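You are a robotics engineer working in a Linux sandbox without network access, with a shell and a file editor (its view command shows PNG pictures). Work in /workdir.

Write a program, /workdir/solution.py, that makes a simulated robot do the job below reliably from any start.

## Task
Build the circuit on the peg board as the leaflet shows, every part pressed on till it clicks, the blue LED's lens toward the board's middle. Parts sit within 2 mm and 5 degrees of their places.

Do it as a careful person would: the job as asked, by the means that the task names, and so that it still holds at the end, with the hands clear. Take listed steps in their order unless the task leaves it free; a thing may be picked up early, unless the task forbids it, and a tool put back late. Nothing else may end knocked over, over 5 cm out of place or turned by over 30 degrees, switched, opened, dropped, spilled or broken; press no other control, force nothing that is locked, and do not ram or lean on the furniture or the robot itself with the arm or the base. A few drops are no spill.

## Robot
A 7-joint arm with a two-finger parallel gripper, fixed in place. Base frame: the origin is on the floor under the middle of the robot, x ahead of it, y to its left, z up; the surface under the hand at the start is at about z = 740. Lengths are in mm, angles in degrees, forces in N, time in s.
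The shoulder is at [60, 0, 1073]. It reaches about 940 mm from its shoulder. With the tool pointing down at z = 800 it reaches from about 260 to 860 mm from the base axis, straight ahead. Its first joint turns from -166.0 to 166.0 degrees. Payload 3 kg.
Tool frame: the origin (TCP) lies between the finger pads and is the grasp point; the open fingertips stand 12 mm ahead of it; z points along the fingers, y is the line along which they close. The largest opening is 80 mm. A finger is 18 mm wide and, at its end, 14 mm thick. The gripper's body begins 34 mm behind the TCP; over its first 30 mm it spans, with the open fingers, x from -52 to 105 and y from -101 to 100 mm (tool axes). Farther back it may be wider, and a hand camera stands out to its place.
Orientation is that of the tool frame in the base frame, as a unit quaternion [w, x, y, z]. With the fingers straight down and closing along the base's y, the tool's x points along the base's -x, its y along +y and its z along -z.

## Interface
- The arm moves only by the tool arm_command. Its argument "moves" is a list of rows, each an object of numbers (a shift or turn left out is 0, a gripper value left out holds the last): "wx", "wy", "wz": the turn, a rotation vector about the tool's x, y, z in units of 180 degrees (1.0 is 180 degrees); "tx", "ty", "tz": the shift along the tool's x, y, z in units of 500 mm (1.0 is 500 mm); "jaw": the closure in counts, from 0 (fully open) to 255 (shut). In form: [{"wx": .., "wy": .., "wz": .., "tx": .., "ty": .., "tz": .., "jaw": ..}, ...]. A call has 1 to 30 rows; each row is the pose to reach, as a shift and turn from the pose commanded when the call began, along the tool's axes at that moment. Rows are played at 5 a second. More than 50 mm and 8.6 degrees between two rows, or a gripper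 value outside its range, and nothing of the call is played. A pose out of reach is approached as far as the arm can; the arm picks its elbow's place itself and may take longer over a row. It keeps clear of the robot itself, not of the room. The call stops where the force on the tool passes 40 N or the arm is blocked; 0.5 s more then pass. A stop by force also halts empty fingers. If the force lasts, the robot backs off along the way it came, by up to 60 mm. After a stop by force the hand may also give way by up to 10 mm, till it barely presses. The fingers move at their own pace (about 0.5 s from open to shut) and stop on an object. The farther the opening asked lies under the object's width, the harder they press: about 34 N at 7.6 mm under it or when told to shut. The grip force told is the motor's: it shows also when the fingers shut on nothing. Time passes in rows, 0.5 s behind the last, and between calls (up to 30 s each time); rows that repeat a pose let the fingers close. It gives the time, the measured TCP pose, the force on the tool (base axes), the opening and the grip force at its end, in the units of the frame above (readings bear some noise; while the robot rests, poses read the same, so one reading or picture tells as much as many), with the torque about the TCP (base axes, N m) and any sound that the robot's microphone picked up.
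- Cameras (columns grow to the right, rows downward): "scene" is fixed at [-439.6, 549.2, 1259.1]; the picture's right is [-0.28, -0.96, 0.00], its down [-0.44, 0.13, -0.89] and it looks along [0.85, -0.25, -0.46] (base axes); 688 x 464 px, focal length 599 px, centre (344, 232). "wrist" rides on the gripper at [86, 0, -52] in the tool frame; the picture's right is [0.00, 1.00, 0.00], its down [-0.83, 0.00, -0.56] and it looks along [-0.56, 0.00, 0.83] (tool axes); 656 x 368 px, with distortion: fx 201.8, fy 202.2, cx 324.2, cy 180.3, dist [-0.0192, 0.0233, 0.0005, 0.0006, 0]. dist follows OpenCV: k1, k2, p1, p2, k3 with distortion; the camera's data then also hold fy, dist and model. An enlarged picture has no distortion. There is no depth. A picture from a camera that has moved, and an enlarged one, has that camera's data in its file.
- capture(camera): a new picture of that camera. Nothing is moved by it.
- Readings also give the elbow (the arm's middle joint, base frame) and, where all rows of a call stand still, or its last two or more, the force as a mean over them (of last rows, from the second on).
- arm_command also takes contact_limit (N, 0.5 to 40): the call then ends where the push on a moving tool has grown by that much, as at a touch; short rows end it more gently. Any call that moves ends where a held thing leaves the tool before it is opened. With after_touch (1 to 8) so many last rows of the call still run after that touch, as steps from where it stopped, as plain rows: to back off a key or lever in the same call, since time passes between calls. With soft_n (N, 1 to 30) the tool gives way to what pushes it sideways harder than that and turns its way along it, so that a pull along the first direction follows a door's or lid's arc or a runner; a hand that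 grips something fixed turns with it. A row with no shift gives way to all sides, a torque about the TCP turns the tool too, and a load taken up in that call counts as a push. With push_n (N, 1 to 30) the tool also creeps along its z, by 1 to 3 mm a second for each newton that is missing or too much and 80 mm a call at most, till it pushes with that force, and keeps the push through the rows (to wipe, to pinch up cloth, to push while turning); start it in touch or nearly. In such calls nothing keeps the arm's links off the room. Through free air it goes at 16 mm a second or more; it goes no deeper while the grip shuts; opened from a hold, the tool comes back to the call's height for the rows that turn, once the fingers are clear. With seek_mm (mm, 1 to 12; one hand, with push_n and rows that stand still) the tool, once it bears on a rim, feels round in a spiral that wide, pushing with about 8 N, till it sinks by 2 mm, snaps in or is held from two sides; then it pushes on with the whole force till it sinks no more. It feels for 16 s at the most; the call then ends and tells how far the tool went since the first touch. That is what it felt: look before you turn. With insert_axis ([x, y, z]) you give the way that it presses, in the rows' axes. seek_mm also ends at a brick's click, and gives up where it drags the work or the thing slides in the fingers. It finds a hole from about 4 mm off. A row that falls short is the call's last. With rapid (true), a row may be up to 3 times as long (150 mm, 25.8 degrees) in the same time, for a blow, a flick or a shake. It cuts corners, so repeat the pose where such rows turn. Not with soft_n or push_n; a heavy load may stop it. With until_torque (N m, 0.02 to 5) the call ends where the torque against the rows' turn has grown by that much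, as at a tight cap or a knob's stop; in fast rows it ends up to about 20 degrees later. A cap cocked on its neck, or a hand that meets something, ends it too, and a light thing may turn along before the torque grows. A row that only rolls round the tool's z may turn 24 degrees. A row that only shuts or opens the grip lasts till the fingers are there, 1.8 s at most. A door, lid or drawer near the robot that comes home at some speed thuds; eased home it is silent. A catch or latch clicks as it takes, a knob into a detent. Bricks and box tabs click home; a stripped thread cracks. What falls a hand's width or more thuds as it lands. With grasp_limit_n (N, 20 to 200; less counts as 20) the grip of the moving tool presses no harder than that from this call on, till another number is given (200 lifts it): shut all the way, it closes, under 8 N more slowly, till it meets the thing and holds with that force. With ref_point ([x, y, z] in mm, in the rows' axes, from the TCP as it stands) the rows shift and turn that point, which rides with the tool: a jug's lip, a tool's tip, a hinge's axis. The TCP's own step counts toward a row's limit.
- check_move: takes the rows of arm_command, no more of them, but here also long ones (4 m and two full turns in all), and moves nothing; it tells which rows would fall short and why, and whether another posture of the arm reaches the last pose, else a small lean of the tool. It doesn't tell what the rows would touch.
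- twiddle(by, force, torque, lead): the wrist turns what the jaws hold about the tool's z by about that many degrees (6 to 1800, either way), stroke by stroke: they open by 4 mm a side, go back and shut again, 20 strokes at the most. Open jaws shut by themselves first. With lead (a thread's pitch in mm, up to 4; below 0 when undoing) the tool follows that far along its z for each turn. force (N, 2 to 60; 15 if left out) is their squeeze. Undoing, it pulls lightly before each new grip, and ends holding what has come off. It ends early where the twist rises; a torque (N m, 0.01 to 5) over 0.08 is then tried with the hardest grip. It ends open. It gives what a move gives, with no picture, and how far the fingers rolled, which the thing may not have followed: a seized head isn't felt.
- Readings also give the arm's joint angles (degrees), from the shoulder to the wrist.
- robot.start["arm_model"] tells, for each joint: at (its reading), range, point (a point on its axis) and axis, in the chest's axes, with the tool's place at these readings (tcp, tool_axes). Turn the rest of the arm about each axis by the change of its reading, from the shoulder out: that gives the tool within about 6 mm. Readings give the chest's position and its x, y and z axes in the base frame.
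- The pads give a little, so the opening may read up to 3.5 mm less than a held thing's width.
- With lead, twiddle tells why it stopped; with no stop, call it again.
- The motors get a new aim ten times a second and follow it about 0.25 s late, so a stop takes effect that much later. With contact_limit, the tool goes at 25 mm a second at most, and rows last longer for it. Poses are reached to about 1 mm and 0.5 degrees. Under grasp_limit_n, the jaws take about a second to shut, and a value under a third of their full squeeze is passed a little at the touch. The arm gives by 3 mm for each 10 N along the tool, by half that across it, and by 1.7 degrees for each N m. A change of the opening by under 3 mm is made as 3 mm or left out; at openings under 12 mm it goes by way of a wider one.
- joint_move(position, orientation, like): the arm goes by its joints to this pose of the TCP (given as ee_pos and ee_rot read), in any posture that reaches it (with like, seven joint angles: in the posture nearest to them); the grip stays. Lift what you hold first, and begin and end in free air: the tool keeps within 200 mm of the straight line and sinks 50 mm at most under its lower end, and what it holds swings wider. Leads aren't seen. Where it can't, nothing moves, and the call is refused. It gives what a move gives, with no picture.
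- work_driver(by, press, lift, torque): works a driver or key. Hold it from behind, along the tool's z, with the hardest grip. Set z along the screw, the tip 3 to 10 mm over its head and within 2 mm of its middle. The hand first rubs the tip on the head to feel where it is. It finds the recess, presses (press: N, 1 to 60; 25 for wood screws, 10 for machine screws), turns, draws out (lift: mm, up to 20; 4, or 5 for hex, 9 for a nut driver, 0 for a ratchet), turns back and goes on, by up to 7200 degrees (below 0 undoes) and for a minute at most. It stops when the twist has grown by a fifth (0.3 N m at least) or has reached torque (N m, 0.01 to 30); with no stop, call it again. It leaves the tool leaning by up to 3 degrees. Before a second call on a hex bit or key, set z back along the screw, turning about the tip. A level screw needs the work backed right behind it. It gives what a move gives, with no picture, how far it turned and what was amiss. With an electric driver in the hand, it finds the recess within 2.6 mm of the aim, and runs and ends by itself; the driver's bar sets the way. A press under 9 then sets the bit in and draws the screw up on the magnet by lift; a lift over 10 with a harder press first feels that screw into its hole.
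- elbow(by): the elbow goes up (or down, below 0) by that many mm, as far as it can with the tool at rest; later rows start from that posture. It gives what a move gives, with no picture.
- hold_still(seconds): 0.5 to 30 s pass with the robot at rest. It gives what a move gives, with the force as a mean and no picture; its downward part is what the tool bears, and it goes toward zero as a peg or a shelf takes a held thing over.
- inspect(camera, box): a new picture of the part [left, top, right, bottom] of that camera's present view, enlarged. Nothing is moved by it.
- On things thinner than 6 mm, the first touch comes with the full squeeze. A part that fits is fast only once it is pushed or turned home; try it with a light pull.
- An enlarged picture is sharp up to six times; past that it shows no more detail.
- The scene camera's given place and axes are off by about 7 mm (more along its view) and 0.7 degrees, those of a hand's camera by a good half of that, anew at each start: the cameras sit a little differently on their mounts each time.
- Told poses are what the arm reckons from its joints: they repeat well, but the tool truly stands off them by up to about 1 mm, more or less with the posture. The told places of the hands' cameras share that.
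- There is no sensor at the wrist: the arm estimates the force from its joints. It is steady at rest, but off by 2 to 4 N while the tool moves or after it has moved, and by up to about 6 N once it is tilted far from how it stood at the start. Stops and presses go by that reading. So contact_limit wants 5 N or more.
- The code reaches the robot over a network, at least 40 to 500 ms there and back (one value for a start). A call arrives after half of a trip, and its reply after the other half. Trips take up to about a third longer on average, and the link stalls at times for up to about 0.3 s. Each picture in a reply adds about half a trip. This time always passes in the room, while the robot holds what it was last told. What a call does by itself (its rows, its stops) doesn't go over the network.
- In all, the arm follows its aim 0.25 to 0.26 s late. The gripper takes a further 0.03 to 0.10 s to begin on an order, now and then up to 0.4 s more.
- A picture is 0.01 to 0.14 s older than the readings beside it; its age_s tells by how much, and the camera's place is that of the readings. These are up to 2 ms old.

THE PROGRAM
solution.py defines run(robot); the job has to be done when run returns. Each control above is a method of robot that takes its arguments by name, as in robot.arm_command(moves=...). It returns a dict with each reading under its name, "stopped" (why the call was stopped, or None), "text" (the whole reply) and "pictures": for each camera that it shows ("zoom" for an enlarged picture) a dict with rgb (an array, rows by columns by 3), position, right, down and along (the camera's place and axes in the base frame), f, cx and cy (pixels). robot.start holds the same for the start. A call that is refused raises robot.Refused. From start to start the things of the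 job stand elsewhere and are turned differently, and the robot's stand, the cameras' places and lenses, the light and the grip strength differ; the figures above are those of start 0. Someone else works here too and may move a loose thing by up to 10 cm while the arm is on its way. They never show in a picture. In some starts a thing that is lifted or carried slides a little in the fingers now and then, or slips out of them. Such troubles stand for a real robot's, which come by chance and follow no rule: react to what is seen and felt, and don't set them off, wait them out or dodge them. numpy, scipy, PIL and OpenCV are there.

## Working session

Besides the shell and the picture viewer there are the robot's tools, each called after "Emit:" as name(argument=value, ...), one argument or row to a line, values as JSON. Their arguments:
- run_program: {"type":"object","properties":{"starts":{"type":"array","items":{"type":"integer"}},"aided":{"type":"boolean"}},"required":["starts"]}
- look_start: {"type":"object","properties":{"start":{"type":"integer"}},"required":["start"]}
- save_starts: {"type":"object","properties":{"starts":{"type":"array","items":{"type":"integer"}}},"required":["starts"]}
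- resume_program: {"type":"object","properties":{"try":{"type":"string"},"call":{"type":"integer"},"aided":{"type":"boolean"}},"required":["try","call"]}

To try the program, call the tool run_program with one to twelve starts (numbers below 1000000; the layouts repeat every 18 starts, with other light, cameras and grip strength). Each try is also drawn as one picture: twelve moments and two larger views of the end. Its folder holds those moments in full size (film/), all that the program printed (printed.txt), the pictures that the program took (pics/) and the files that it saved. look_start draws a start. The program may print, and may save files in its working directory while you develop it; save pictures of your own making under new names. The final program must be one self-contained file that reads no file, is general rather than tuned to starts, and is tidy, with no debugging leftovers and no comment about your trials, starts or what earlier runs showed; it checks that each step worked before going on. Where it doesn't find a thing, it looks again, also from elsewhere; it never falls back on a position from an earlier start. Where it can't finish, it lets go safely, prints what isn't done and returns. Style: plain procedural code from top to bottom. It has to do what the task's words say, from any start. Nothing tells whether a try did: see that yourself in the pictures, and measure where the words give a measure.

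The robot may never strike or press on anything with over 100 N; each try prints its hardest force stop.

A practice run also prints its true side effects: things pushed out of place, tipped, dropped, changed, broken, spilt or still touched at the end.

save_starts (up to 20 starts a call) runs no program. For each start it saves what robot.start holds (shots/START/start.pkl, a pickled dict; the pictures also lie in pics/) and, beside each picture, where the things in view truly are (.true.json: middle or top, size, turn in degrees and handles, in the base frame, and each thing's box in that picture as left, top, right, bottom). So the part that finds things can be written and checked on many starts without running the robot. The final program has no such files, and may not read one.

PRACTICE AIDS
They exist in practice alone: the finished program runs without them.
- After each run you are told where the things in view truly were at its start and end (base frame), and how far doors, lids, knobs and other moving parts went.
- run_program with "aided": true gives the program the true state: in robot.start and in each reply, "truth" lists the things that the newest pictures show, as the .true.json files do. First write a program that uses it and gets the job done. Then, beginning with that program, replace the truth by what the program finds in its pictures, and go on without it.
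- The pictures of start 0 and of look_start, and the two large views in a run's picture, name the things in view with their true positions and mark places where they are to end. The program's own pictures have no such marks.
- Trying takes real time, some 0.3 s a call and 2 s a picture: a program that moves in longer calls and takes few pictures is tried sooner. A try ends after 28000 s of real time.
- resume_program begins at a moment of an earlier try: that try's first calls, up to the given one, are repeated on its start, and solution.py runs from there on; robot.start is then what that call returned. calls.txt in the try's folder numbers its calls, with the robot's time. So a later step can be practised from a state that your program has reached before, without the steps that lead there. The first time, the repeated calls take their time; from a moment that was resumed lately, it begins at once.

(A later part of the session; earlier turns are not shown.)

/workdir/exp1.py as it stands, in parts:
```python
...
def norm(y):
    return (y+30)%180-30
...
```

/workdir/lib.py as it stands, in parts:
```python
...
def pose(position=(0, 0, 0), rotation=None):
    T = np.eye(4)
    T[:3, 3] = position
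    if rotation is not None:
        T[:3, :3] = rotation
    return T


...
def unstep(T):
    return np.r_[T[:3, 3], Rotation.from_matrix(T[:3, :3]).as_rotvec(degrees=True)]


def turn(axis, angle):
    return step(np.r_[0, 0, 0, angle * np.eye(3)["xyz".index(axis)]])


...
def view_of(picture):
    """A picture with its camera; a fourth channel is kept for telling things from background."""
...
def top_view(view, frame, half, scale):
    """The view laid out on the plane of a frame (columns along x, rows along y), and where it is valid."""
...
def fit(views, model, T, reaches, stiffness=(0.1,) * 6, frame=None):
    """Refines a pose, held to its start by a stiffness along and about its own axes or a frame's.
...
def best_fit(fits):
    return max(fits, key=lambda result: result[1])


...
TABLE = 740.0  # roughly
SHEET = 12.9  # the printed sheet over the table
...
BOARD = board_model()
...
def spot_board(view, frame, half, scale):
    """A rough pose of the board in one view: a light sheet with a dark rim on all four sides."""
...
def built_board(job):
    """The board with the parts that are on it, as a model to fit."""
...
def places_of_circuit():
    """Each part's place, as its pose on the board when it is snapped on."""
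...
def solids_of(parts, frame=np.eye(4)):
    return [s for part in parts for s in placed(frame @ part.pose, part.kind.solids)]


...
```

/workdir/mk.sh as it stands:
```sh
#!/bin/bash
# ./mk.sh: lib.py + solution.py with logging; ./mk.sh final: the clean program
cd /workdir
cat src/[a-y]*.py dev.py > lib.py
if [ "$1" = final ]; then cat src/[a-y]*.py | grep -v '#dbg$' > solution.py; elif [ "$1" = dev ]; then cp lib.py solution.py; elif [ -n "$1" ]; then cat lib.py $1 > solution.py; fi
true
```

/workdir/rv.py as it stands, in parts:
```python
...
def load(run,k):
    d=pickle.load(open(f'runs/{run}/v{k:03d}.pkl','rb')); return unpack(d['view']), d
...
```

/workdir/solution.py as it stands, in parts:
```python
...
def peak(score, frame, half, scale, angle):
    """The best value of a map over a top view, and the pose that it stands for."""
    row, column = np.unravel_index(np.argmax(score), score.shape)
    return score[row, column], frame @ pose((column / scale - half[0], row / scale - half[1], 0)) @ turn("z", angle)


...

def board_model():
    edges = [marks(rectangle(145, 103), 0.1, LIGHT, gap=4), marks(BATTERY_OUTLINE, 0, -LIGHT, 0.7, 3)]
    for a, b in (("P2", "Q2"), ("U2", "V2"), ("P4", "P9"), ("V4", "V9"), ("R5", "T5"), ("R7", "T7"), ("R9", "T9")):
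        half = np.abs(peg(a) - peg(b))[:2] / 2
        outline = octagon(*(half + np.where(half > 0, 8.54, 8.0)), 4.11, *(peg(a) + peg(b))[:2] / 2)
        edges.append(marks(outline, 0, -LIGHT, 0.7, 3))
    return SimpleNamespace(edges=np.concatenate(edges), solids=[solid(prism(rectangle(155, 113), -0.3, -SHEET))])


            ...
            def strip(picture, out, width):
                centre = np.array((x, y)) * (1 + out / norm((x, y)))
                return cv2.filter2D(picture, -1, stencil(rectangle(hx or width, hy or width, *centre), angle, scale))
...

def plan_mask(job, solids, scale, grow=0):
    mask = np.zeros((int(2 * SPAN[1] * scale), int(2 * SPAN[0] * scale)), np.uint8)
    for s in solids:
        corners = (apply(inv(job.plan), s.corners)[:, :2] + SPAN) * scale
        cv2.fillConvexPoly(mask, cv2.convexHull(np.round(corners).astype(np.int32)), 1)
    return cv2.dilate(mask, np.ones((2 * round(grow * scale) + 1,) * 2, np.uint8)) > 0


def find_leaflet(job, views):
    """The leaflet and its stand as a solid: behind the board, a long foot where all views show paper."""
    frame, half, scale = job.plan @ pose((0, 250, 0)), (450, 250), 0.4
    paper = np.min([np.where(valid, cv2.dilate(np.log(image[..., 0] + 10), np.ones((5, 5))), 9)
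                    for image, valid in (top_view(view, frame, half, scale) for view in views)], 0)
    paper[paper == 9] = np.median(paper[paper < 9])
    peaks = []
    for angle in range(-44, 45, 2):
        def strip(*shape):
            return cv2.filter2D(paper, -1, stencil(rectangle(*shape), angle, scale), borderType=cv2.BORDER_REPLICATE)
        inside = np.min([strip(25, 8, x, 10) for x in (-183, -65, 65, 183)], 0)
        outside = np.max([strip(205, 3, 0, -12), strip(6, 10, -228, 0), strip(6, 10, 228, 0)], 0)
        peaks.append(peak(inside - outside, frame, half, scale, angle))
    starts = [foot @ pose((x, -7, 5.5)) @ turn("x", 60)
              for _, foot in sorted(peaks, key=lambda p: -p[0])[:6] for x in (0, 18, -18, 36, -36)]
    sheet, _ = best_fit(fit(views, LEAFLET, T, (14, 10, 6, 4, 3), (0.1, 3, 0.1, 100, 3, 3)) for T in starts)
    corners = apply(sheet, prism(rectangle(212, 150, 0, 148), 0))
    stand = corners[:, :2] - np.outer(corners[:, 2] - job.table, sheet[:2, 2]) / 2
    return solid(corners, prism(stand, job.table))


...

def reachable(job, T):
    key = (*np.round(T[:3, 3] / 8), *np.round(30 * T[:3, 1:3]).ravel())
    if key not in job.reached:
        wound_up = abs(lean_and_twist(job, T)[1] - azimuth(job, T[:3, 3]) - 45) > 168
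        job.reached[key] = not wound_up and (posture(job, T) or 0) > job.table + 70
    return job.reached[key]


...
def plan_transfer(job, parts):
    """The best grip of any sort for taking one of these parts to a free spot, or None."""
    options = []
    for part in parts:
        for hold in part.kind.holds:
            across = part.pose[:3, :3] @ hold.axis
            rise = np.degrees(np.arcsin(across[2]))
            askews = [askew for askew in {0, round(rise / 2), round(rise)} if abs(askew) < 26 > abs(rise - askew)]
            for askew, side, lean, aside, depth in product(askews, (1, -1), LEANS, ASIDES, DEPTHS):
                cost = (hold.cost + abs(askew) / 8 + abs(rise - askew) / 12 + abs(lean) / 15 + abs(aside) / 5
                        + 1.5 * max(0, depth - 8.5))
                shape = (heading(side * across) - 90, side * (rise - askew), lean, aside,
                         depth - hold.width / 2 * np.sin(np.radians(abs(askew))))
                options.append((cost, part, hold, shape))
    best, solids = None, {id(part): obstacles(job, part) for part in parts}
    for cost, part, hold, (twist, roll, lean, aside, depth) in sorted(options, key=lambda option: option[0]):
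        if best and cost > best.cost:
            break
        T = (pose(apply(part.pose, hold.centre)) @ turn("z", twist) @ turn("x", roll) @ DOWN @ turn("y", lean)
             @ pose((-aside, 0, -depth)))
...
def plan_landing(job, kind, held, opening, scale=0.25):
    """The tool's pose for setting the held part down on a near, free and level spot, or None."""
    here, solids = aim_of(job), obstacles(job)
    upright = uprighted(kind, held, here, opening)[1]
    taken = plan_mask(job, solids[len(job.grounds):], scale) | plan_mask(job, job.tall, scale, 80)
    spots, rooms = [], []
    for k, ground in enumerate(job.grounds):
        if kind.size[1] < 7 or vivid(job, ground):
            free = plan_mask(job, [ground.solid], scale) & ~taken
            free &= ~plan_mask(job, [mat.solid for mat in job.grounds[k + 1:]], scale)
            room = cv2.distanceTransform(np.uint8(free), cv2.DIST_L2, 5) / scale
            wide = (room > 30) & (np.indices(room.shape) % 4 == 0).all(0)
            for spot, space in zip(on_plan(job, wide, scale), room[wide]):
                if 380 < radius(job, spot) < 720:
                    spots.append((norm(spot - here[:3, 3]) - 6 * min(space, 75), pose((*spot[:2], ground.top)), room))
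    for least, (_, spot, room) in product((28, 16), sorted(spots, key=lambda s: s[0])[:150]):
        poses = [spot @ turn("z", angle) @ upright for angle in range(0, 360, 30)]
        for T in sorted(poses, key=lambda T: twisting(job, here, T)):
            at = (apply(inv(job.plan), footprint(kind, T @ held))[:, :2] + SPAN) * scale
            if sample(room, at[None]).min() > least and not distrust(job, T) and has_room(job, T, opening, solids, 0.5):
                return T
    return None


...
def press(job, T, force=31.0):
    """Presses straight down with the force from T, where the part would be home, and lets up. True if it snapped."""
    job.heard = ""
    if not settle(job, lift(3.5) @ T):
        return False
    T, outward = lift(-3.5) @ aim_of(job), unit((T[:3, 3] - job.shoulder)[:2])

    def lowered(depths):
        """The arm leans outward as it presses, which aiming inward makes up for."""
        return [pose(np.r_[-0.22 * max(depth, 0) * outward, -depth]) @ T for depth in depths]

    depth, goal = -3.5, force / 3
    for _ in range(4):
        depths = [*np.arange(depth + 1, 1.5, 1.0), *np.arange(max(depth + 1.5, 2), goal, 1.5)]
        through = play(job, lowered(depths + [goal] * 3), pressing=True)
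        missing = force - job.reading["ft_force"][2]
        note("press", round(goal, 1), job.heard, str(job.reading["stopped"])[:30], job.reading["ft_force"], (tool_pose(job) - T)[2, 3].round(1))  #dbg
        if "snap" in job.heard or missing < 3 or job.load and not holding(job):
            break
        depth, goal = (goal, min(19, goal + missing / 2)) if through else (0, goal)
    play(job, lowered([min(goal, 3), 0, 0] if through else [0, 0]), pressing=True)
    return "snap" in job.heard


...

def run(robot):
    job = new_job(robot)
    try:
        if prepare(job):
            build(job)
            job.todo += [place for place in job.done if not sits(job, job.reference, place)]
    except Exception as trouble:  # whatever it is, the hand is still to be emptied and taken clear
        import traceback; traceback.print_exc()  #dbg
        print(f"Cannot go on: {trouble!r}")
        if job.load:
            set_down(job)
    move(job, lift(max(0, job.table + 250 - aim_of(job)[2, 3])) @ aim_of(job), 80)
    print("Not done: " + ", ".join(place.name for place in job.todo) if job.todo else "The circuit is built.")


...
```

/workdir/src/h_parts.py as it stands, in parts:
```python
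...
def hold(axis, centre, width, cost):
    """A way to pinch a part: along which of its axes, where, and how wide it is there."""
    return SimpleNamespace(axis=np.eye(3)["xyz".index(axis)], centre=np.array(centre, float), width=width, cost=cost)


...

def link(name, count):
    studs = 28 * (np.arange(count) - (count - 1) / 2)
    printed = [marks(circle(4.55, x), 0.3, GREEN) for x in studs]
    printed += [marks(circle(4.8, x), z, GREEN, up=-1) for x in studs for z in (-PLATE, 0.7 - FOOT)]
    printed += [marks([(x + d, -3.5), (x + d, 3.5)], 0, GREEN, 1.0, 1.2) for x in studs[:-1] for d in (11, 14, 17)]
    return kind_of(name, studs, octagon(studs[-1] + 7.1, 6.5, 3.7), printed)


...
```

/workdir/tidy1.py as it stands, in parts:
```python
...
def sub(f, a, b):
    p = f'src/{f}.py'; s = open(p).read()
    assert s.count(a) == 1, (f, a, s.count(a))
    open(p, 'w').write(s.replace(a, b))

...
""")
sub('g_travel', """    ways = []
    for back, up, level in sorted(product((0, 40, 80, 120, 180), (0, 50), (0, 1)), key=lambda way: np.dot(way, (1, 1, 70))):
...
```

View /workdir/runs/039_start72/film.png

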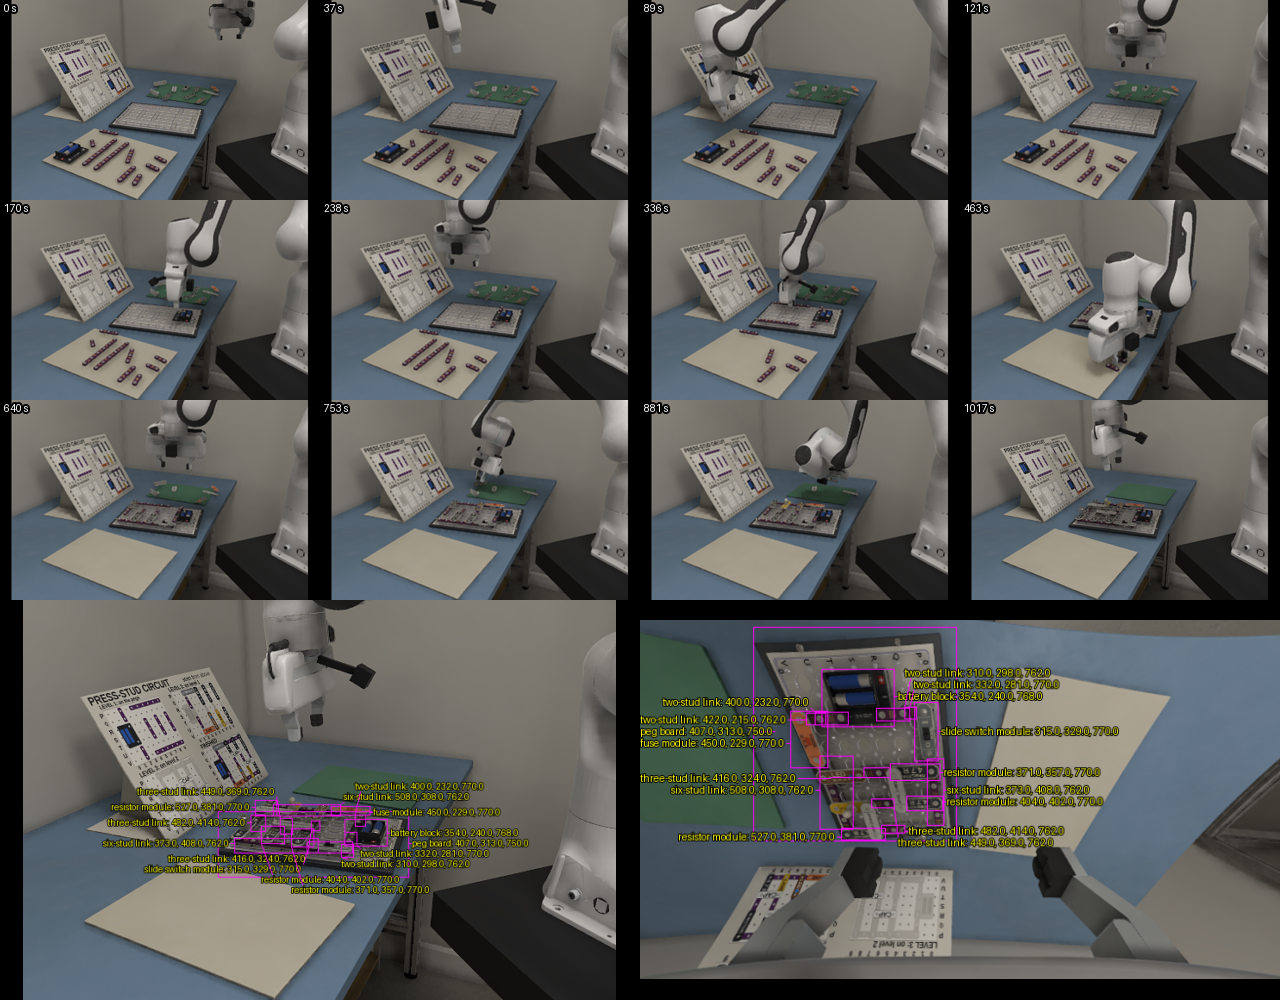

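```bash
cd /workdir && cat runs/039_start72/pics/811_zoom.json | head -c 700; echo; cat > endpics.py <<'EOF'
"""python endpics.py TAG: rectified last pictures of the runs, and each part's offset from its place"""
from lib import *
import sys, glob, json
tiles=[]
for d in sorted(glob.glob(f'runs/{sys.argv[1]}*'), key=lambda d:int(d.split('start')[1])):
    job=SimpleNamespace(done=places_of_circuit())
    js=sorted(glob.glob(f'{d}/pics/*_zoom.json'), key=lambda p:int(p.split('/')[-1].split('_')[0]))[-2:]
    views=[]
    for j in js:
        c=json.load(open(j)); c['rgb']=cv2.imread(j[:-4]+'png')[...,::-1]
        v=view_of(c); views.append(v)
    v=views[0]; t=(TABLE+SHEET-v.pose[2,3])/v.pose[2,2]; mid=v.pose[:3,3]+t*v.pose[:3,2]
    rough=spot_board(v,pose(mid),(300,300),0.5)
    model=SimpleNamespace(edges=built_board(job).edges,solids=built_board(job).solids)
    B,share=best_fit(fit([v],model,rough@turn('z',f),(14,10,6,3,2,1,1)) for f in (0,180))
    worst=[]
    for w in views:   # put both cameras in the board's frame
        Bw,s=fit([w],model,B,(10,6,3,2,1,0.6,0.6)); w.pose=inv(Bw)@w.pose
    for p in job.done:
        m=SimpleNamespace(edges=p.kind.print.edges,solids=p.kind.solids+solids_of([q for q in job.done if q is not p],inv(p.pose)))
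        T,s=fit(views,m,p.pose,(2,1,.6),(.1,.1,.5,3,3,.1)); e=unstep(inv(p.pose)@T); worst.append((norm(e[:2]),abs(e[2]),abs(e[5]),s))
    W=np.array(worst)
    print(d[5:],'board',round(share,2),'max off xy %.1f z %.1f turn %.1f; least share %.2f'%(*W[:,:3].max(0),W[:,3].min()))
    im,_=top_view(views[0],pose((8,0,19)),(140,104),1.55)
    im=im[::-1,:,2::-1]; im=(im*min(2.2,235/np.percentile(im,99))).clip(0,255).astype(np.uint8).copy()
    cv2.putText(im,d.split('start')[1],(4,20),0,.7,(0,0,255),2); tiles.append(im)
while len(tiles)%3: tiles.append(0*tiles[0])
cv2.imwrite('view/end.jpg',np.vstack([np.hstack(tiles[i:i+3]) for i in range(0,len(tiles),3)]),[1,92])
EOF
./mk.sh && python endpics.py 039
```

```text
{"position": [245.7, 311.9, 908.0], "right": [-0.766, 0.6428, -0.0019], "down": [0.5661, 0.6761, 0.4716], "along": [0.3045, 0.3603, -0.8818], "f": 437.4, "cx": 541.2, "cy": 364.9, "age_s": 0.122}
039_start72 board 0.0 max off xy 0.0 z 0.0 turn 0.0; least share 0.00
039_start73 board 0.93 max off xy 0.1 z 0.7 turn 0.4; least share 0.74
039_start74 board 0.92 max off xy 0.3 z 0.8 turn 1.0; least share 0.56
039_start75 board 0.91 max off xy 0.2 z 0.8 turn 0.6; least share 0.59
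039_start76 board 0.23 max off xy 2.3 z 2.3 turn 3.4; least share 0.00
039_start77 board 0.94 max off xy 0.2 z 0.7 turn 0.5; least share 0.86
039_start78 board 0.92 max off xy 0.3 z 0.7 turn 0.5; least share 0.52
039_start79 board 0.25 max off xy 2.0 z 1.6 turn 3.6; least share 0.00
039_start80 board 0.91 max off xy 0.3 z 0.7 turn 0.9; least share 0.63
039_start81 board 0.95 max off xy 0.2 z 0.7 turn 0.5; least share 0.54
039_start82 board 0.21 max off xy 1.9 z 2.2 turn 4.0; least share 0.00
039_start83 board 0.92 max off xy 0.2 z 0.7 turn 0.6; least share 0.59
```

```bash
cd /workdir && python - <<'EOF'
s=open('endpics.py').read()
a=s[s.index("    v=views[0]; t="):s.index("    worst=[]")]
b='''    v=views[0]; ray=v.pose[:3,:3]@np.r_[(np.array(v.clear.shape[::-1])/2-v.centre)/v.f,1]; mid=v.pose[:3,3]+(TABLE+SHEET-v.pose[2,3])/ray[2]*ray
    model=built_board(job)
    B,share=best_fit(fit([v],model,spot_board(v,pose(mid),(300,300),0.5)@turn('z',f),(14,10,6,3,2,1,1)) for f in (0,180))
    if share<.7:
        c=sorted((fit([v],BOARD,pose(mid+(dx,dy,0))@turn('z',a),(30,20,14,10,6,3,2),(.1,.1,3,10,10,.1)) for a in range(0,180,10) for dx in (-25,0,25) for dy in (-25,0,25)),key=lambda f:-f[1])[:4]
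        B,share=best_fit(fit([v],model,T@turn('z',f),(10,6,3,2,1,1)) for T,_ in c for f in (0,180))
'''
open('endpics.py','w').write(s.replace(a,b))
EOF
python endpics.py 039
```

```text
039_start72 board 0.21 max off xy 4.1 z 1.3 turn 6.0; least share 0.00
039_start73 board 0.93 max off xy 0.1 z 0.7 turn 0.4; least share 0.74
039_start74 board 0.92 max off xy 0.3 z 0.8 turn 1.0; least share 0.56
039_start75 board 0.91 max off xy 0.2 z 0.8 turn 0.6; least share 0.59
039_start76 board 0.92 max off xy 0.3 z 0.7 turn 0.8; least share 0.59
039_start77 board 0.94 max off xy 0.2 z 0.7 turn 0.5; least share 0.86
039_start78 board 0.92 max off xy 0.3 z 0.7 turn 0.5; least share 0.52
039_start79 board 0.93 max off xy 0.2 z 0.7 turn 0.4; least share 0.80
039_start80 board 0.91 max off xy 0.3 z 0.7 turn 0.9; least share 0.63
039_start81 board 0.95 max off xy 0.2 z 0.7 turn 0.5; least share 0.54
039_start82 board 0.92 max off xy 0.4 z 0.7 turn 0.4; least share 0.67
039_start83 board 0.92 max off xy 0.2 z 0.7 turn 0.6; least share 0.59
```

View /workdir/view/end.jpg

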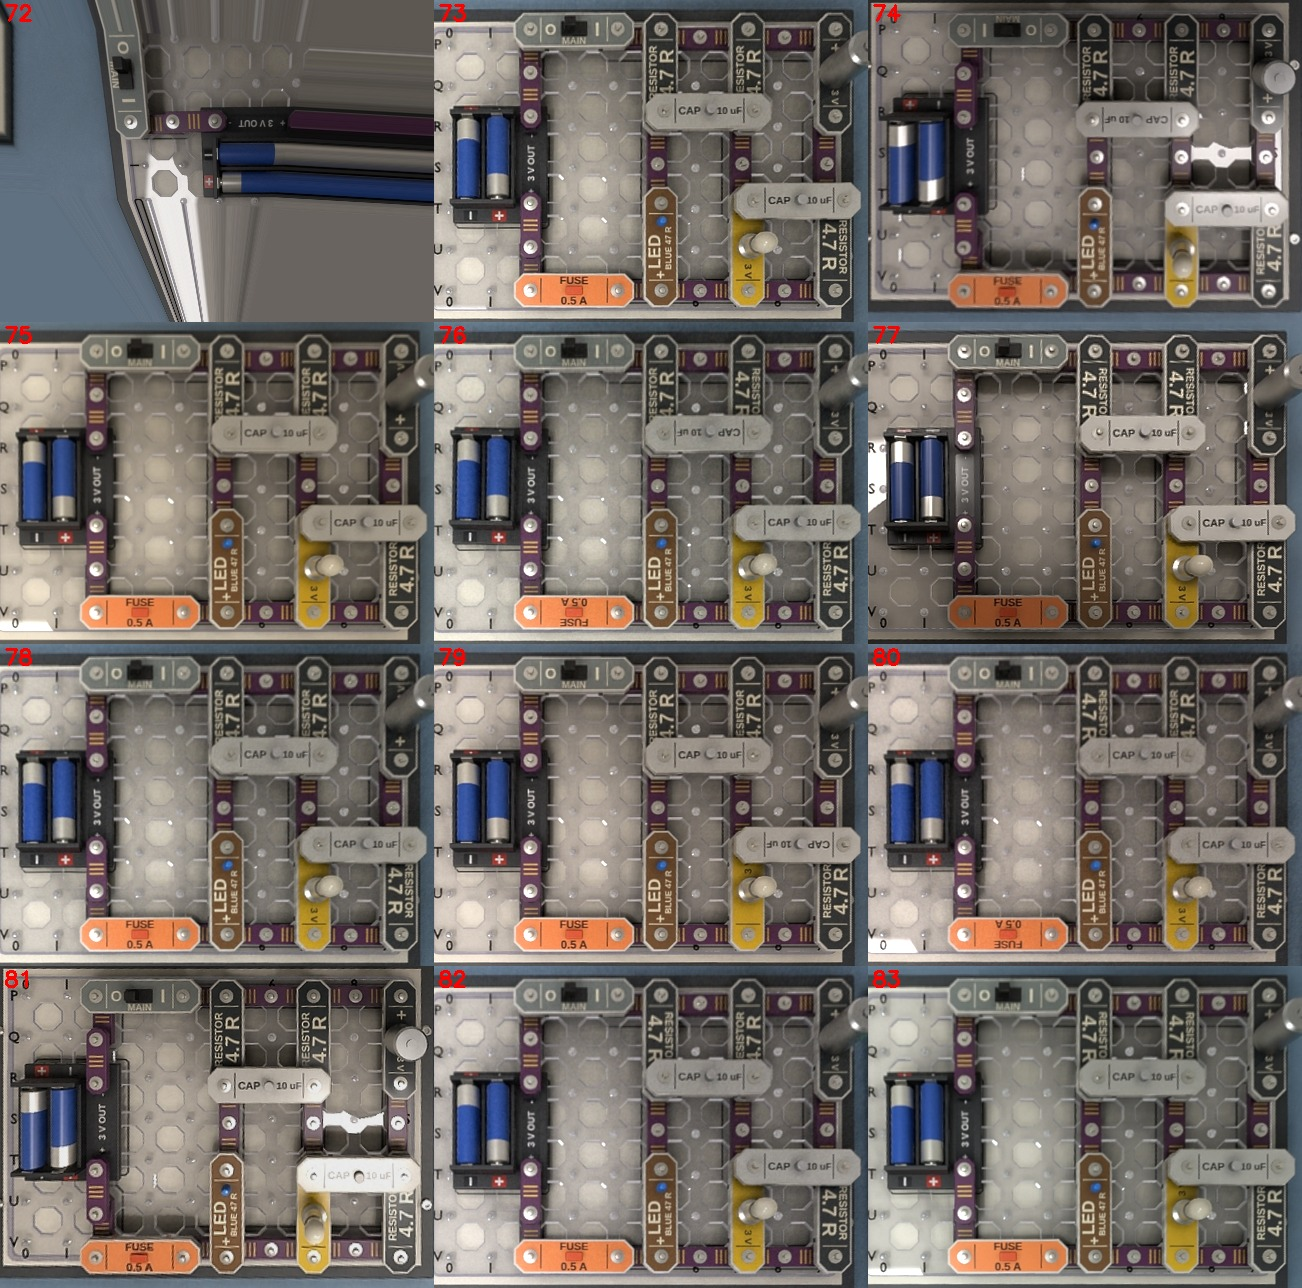

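```bash
cd /workdir && ls *.png *.jpg view 2>/dev/null | head -40; grep -l -i leaflet *.py | head; python -c "
import cv2
im=cv2.imread('runs/039_start72/pics/811_zoom.png'); print(im.shape); cv2.imwrite('view/a.jpg',cv2.convertScaleAbs(im,alpha=1.5))"; ls runs | head -12 | tr '\n' ' '; ls runs/001*/pics | head -40 | tr '\n' ' '
```

```text
view:
037_start43.jpg
037_start44.jpg
037_start52.jpg
037_start53.jpg
a.jpg
a.png
b.jpg
b.png
c.jpg
c.png
edge.pkl
end.jpg
feats.pkl
sc0.png
sc1.png
sc2.png
sc_a.png
wr0.png
wr1.png
wr2.png
wr_a.png
data.py
dev.py
exp3.py
lib.py
libold.py
solution.py
t15.py
t21.py
t22.py
t42.py
(373, 656, 3)
002_start1 003_start0 004_start0 005_start0 006_start0 007_start0 008_start0 009_start0 009_start1 009_start2 009_start3 009_start4 ls: cannot access 'runs/001*/pics': No such file or directory
```

View /workdir/view/a.jpg

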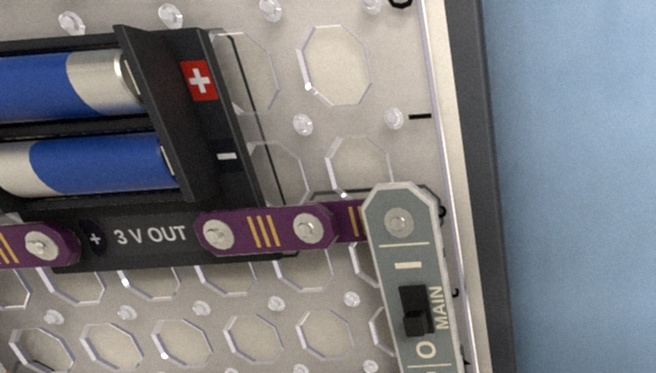

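```bash
cd /workdir && python - <<'EOF'
s=open('endpics.py').read()
s=s.replace("[-2:]\n    views=[]","\n    top=max(json.load(open(j))['position'][2] for j in js[-14:]); js=[j for j in js if json.load(open(j))['position'][2]>top-25][-2:]\n    views=[]")
open('endpics.py','w').write(s)
EOF
python endpics.py 039_start72; ls runs/002_start1/pics runs/003_start0/pics | head -70 | tr '\n' ' '; python - <<'EOF'
import cv2,glob,numpy as np
fs=sorted(glob.glob('/workdir/runs/002_start1/pics/*.png'))[:24]
T=[cv2.putText(cv2.resize(cv2.imread(f),(320,180)),f.split('/')[-1],(3,15),0,.5,(0,0,255),1) for f in fs]
while len(T)%4: T.append(0*T[0])
cv2.imwrite('/workdir/view/b.jpg',np.vstack([np.hstack(T[i:i+4]) for i in range(0,len(T),4)]))
EOF
```

```text
039_start72 board 0.88 max off xy 0.3 z 0.7 turn 0.4; least share 0.36
runs/002_start1/pics: 000_scene.json 000_scene.png 000_wrist.json 000_wrist.png  runs/003_start0/pics: 000_scene.json 000_scene.png 000_wrist.json 000_wrist.png 001_zoom.json 001_zoom.png 002_zoom.json 002_zoom.png 004_wrist.json 004_wrist.png 005_zoom.json 005_zoom.png 008_wrist.json 008_wrist.png 010_wrist.json 010_wrist.png 013_wrist.json 013_wrist.png 
```

View /workdir/view/b.jpg

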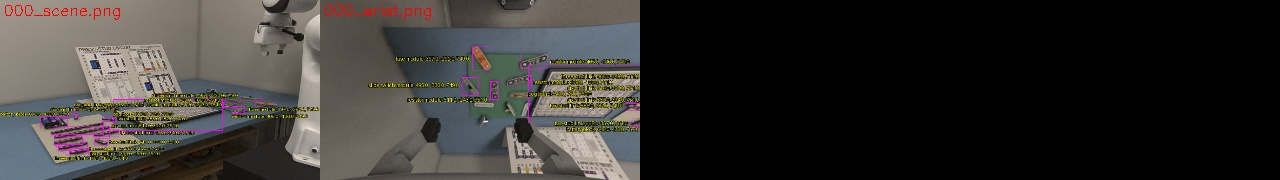

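```bash
cd /workdir && python - <<'EOF'
import cv2,glob,numpy as np
fs=['001_zoom','002_zoom','005_zoom']
T=[cv2.imread(f'runs/003_start0/pics/{f}.png') for f in fs]
print([t.shape for t in T])
T=[cv2.resize(t,(900,int(900*t.shape[0]/t.shape[1])),interpolation=cv2.INTER_CUBIC) for t in T]
cv2.imwrite('view/b.jpg',np.vstack(T[:1]+T[2:]),[1,92])
EOF
```

```text
[(464, 688, 3), (464, 688, 3), (373, 656, 3)]
```

View /workdir/view/b.jpg

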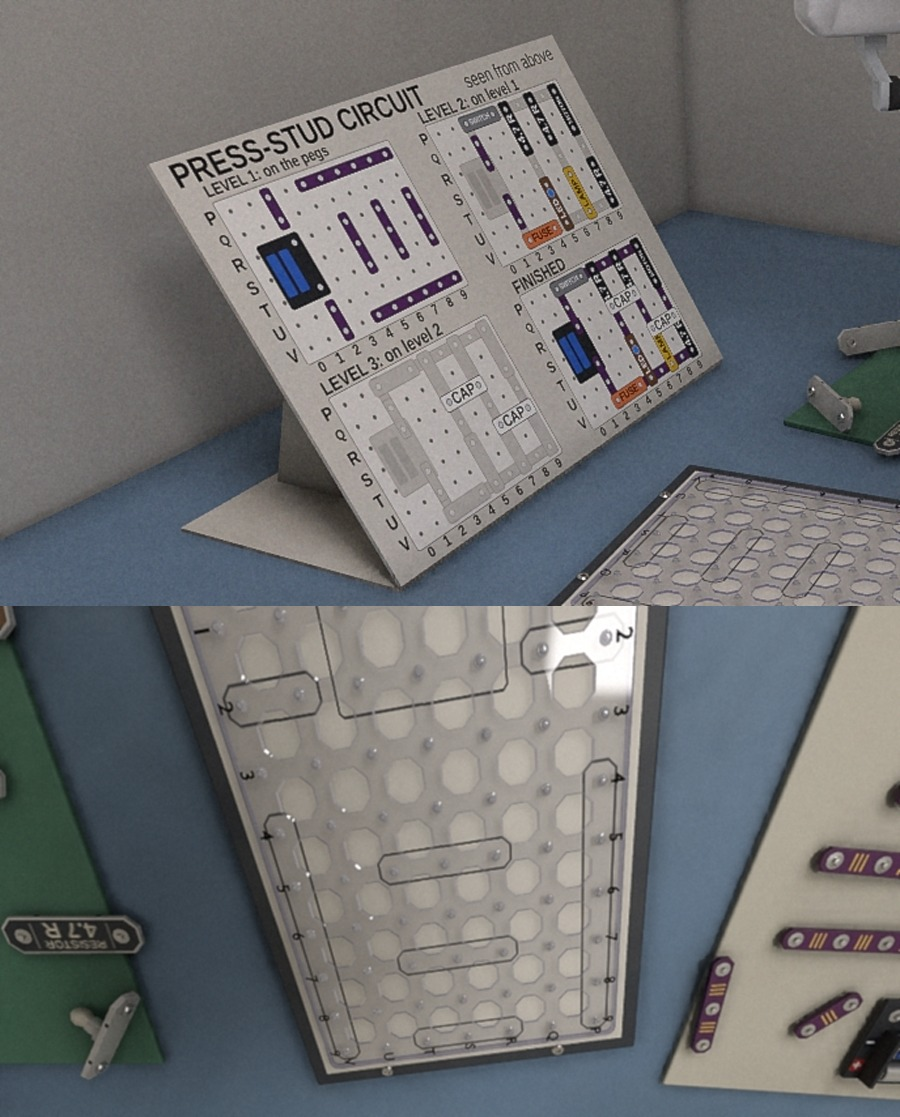

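```bash
cd /workdir && ./mk.sh final && wc -l solution.py && grep -n -E "note\(|dbg|dump|_LOG|pickle|open\(|\.k\b|job\.miss|traceback" solution.py; python - <<'EOF'
import ast,builtins,collections
src=open('/workdir/solution.py').read(); t=ast.parse(src)
top=set()
for n in t.body:
    if isinstance(n,ast.FunctionDef): top.add(n.name)
    elif isinstance(n,ast.Assign):
        for x in n.targets:
            top|={y.id for y in ast.walk(x) if isinstance(y,ast.Name)}
    elif isinstance(n,(ast.Import,ast.ImportFrom)): top|={a.asname or a.name for a in n.names}
loads=collections.Counter(n.id for n in ast.walk(t) if isinstance(n,ast.Name) and isinstance(n.ctx,ast.Load))
print('unused top',[n for n in top if not loads[n]])
for f in t.body:
    if isinstance(f,ast.FunctionDef):
        st={n.id for n in ast.walk(f) if isinstance(n,ast.Name) and isinstance(n.ctx,ast.Store)}|{a.arg for n in ast.walk(f) if isinstance(n,ast.arguments) for a in n.args+[x for x in (n.vararg,n.kwarg) if x]}|{n.name for n in ast.walk(f) if isinstance(n,(ast.FunctionDef,ast.ExceptHandler)) and n is not f and n.name}
        ld={n.id for n in ast.walk(f) if isinstance(n,ast.Name) and isinstance(n.ctx,ast.Load)}
        if st-ld-{'_'}: print(f.name,'unused',st-ld-{'_'})
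        if ld-st-top-set(dir(builtins)): print(f.name,'UNDEFINED',ld-st-top-set(dir(builtins)))
        if (st&top): print(f.name,'shadows',st&top)
# attributes stored but never read
sa={n.attr for n in ast.walk(t) if isinstance(n,ast.Attribute) and isinstance(n.ctx,ast.Store)}|{k.arg for n in ast.walk(t) if isinstance(n,ast.Call) and getattr(n.func,'id','')=='SimpleNamespace' for k in n.keywords}
la={n.attr for n in ast.walk(t) if isinstance(n,ast.Attribute) and isinstance(n.ctx,ast.Load)}
print('attrs never read',sa-la)
print('no docstring',[f.name for f in t.body if isinstance(f,ast.FunctionDef) and not ast.get_docstring(f) and f.end_lineno-f.lineno>3])
print('long',[i+1 for i,l in enumerate(src.split('\n')) if len(l)>120])
EOF
grep -n "#" solution.py | grep -v -- "-----"
```

```text
1898 solution.py
unused top ['run']
peak shadows {'column'}
find_leaflet shadows {'outside'}
column UNDEFINED {'x'}
opening_for shadows {'hold'}
squared shadows {'hold'}
plan_direct shadows {'hold'}
plan_transfer shadows {'hold', 'rise'}
plan_landing unused {'rooms'}
press shadows {'missing'}
attrs never read {None}
no docstring ['pose', 'board_model', 'plan_mask', 'reachable', 'link', 'run']
long []
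70:# A solid is convex. An edge sample lies between two faces and shows where just one of them faces
71:# the camera; its tint weighs the picture's channels so that the inner side reads higher.
176:SPARE = np.array([(4, 4, 4, 27, 50, 7, 4), (-4, -4, -4, -6, -50, -4, -4)])  # unused ends of the joints' ranges
509:# Its frame lies in the middle of the printed sheet, x toward column 9 and y toward row P.
511:TABLE = 740.0  # roughly
512:SHEET = 12.9  # the printed sheet over the table
776:            off = np.maximum(off, cv2.morphologyEx(black, cv2.MORPH_OPEN, square(5 * scale)))  # but no strip of shadow
791:OVER = 82.0  # the tool's height over the table on its way
863:# A part's frame lies on its top face midway between its end studs, x along the row of studs.
865:PLATE, FOOT = 4.2, 7.35  # the plate's underside, and the sockets' rims, below the top face
926:OVERTURNED = module("overturned module", None, -LIGHT)  # of whichever kind
934:# The leaflet, level by level. A part's x runs from its first peg to its second: so the battery's
935:# cells lie toward column 0, and the LED's lens toward the board's middle.
960:# The ways in which parts lie: the kind, the half size of the bar that it shows from above, its roll and its turn.
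1200:# It may lie in any pose and against any background, so many poses are tried at once on the
1201:# pictures' own edges. An edge's direction is kept as a vector of twice its angle.
1315:HOVER = 28.0  # how far short of a grip the tool stops to look
1316:LEANS = (-34, -27, -20, -10, 0, 10, 20, 30, 38, 44, 50)  # of the tool about its closing line
1317:ASIDES = (0, 3, -3, 5.5, -5.5)  # of a pinch from the pads' middle
1318:DEPTHS = (5, 8.9, 10, 11)  # of a pinch ahead of the tool's origin
1405:    if kind is SIX and tilt > 125:  # too long to be rolled over between its ends, it is tipped end over end
1417:    if not top_heavy:  # what would fall on its back again is better laid down as it lay
1500:LYING = (0.1, 0.1, 30, 30, 30, 0.1)  # the stiffness of a thing that can only slide on the table
1629:    forgiven = np.clip(roll, -3, 3)  # by the studs
1697:        if kind is BATTERY:  # it cannot be held over its studs
1741:        aim=told_pose(start),  # the pose last commanded
1742:        reached={},  # which poses the arm can reach
1743:        correction=np.eye(4),  # the hand camera's true pose, from its told one
1744:        shift=np.zeros(3),  # the tool's told place, from the one that the camera measures by
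1746:        loose=[], load=None,  # the parts that lie about, and the grip on the one in the hand
1747:        clutter=[], strays=[],  # unknown things on the table, and on the board
1748:        failed=[],  # tool poses that did not work
1749:        doubt=0,  # mishaps since the last part went on
1893:    except Exception as trouble:  # whatever it is, the hand is still to be emptied and taken clear
```

```bash
cd /workdir && cat > tidy2.py <<'EOF'
import re
def sub(f, a, b, n=1):
    p = f'src/{f}.py'; s = open(p).read()
    assert s.count(a) == n, (f, a, s.count(a))
    open(p, 'w').write(s.replace(a, b))
p='src/h_parts.py'; s=open(p).read()
s=re.sub(r'\bhold\(', 'pinch(', s); s=re.sub(r'\bcolumn\(', 'pillar(', s)
s=s.replace('"""A way to pinch a part: along which of its axes, where, and how wide it is there."""','"""A hold on a part: along which of its axes the fingers close, where, and how wide it is there."""')
s=s.replace('def pillar(*rings, x=0.0):\n','def pillar(*rings, x=0.0):\n    """A round solid through rings, each given by its radius and height."""\n')
s=s.replace('def link(name, count):\n','def link(name, count):\n    """A purple strip with so many studs, and three strokes between each two of them."""\n')
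open(p,'w').write(s)
sub('f_table', "        outside = np.max([strip(205", "        around = np.max([strip(205")
sub('f_table', "peak(inside - outside, frame", "peak(inside - around, frame")
sub('f_table', "def plan_mask(job, solids, scale, grow=0):\n", 'def plan_mask(job, solids, scale, grow=0):\n    """Where these solids stand on the plan of the table."""\n')
sub('j_plan', """            rise = np.degrees(np.arcsin(across[2]))
            askews = [askew for askew in {0, round(rise / 2), round(rise)} if abs(askew) < 26 > abs(rise - askew)]
""", """            slope = np.degrees(np.arcsin(across[2]))
            askews = [askew for askew in {0, round(slope / 2), round(slope)} if abs(askew) < 26 > abs(slope - askew)]
""")
sub('j_plan', "abs(rise - askew) / 12", "abs(slope - askew) / 12")
sub('j_plan', "side * (rise - askew)", "side * (slope - askew)")
sub('j_plan', "    spots, rooms = [], []\n", "    spots = []\n")
sub('k_act', """        missing = force - job.reading""", """        wanting = force - job.reading""")
sub('k_act', "or missing < 3 or", "or wanting < 3 or")
sub('k_act', "goal + missing / 2", "goal + wanting / 2")
sub('e_board', "def board_model():\n", 'def board_model():\n    """The sheet\'s border, and the outlines of the first level that are printed on it."""\n')
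sub('g_travel', "def reachable(job, T):\n", 'def reachable(job, T):\n    """Whether the arm reaches T at ease, with its wrist well over the table."""\n')
sub('y_job', "def run(robot):\n", 'def run(robot):\n    """Builds the circuit, looks it over, takes the hand clear, and tells what is not done."""\n')
EOF
python tidy2.py && ./mk.sh final && awk 'length>120 {print NR": "$0}' solution.py; grep -n -w -E "rise|missing|column|hold\(" solution.py | head -30; python -c "import solution" && timeout 300 python reg.py 039_start78 && tail -60 solution.py; md5sum solution.py
```

```text
422:    row, column = np.unravel_index(np.argmax(score), score.shape)
423:    return score[row, column], frame @ pose((column / scale - half[0], row / scale - half[1], 0)) @ turn("z", angle)
509:# Its frame lies in the middle of the printed sheet, x toward column 9 and y toward row P.
940:# cells lie toward column 0, and the LED's lens toward the board's middle.
1132:def missing(job):
1148:    while missing(job):
1512:def rise(job):
1524:    rise(job)
1561:        rise(job)
1611:            rise(job)
1667:    rise(job)
1712:    rise(job)
1731:            rise(job)
1883:            rise(job)
1886:        elif missing(job) or job.doubt > 1:
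1888:            if missing(job) or job.doubt > 1:
039_start78 same 15


def transfer(job, parts):
    """Lays one of these parts flat on a free spot. None if none of them can be gripped."""
    grip = plan_transfer(job, parts)
    return grip and pick(job, grip) and set_down(job)


def advance(job, places):
    """One step toward filling these places. False if it went wrong."""
    went = transfer(job, [part for part in job.loose if on_board(job, part)])
    if went is not None:
        return went
    for place in places:
        grip = plan_direct(job, place)
        if grip:
            return mount(job, place, grip)
    if min(room_over(job, job.board, place) for place in places) < 4 and shift_board(job):
        return True
    wanted = [part for part in job.loose if any(part.kind is place.kind for place in places)]
    sought = solids_of(wanted) + job.clutter
    in_the_way = [part for part in job.loose if not any(part is other for other in wanted)
                  and (part.kind is OVERTURNED or sought and clearance(solids_of([part]), sought, 25) < 25)]
    for part in wanted + in_the_way:
        went = topple(job, part)
        went = transfer(job, [part]) if went is None else went
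        if went is not None:
            return went
    return False


def build(job):
    """Fills the places level by level; after a mishap it finds out again where everything is."""
    tries = 0
    while job.todo and tries < 14 and job.doubt < 8:
        tries, count = tries + 1, len(job.todo)
        if not advance(job, [place for place in job.todo if place.level == job.todo[0].level]):
            job.doubt += 1
            rise(job)
        if len(job.todo) < count:
            tries, job.doubt = 0, 0
        elif missing(job) or job.doubt > 1:
            search_board(job)
            if missing(job) or job.doubt > 1:
                take_stock(job)


def run(robot):
    """Builds the circuit, looks it over, takes the hand clear, and tells what is not done."""
    job = new_job(robot)
    try:
        if prepare(job):
            build(job)
            job.todo += [place for place in job.done if not sits(job, job.reference, place)]
    except Exception as trouble:  # whatever it is, the hand is still to be emptied and taken clear
        print(f"Cannot go on: {trouble!r}")
        if job.load:
            set_down(job)
    move(job, lift(max(0, job.table + 250 - aim_of(job)[2, 3])) @ aim_of(job), 80)
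    print("Not done: " + ", ".join(place.name for place in job.todo) if job.todo else "The circuit is built.")
319c1e914d6027892f20eaa0fcf13534  solution.py
```

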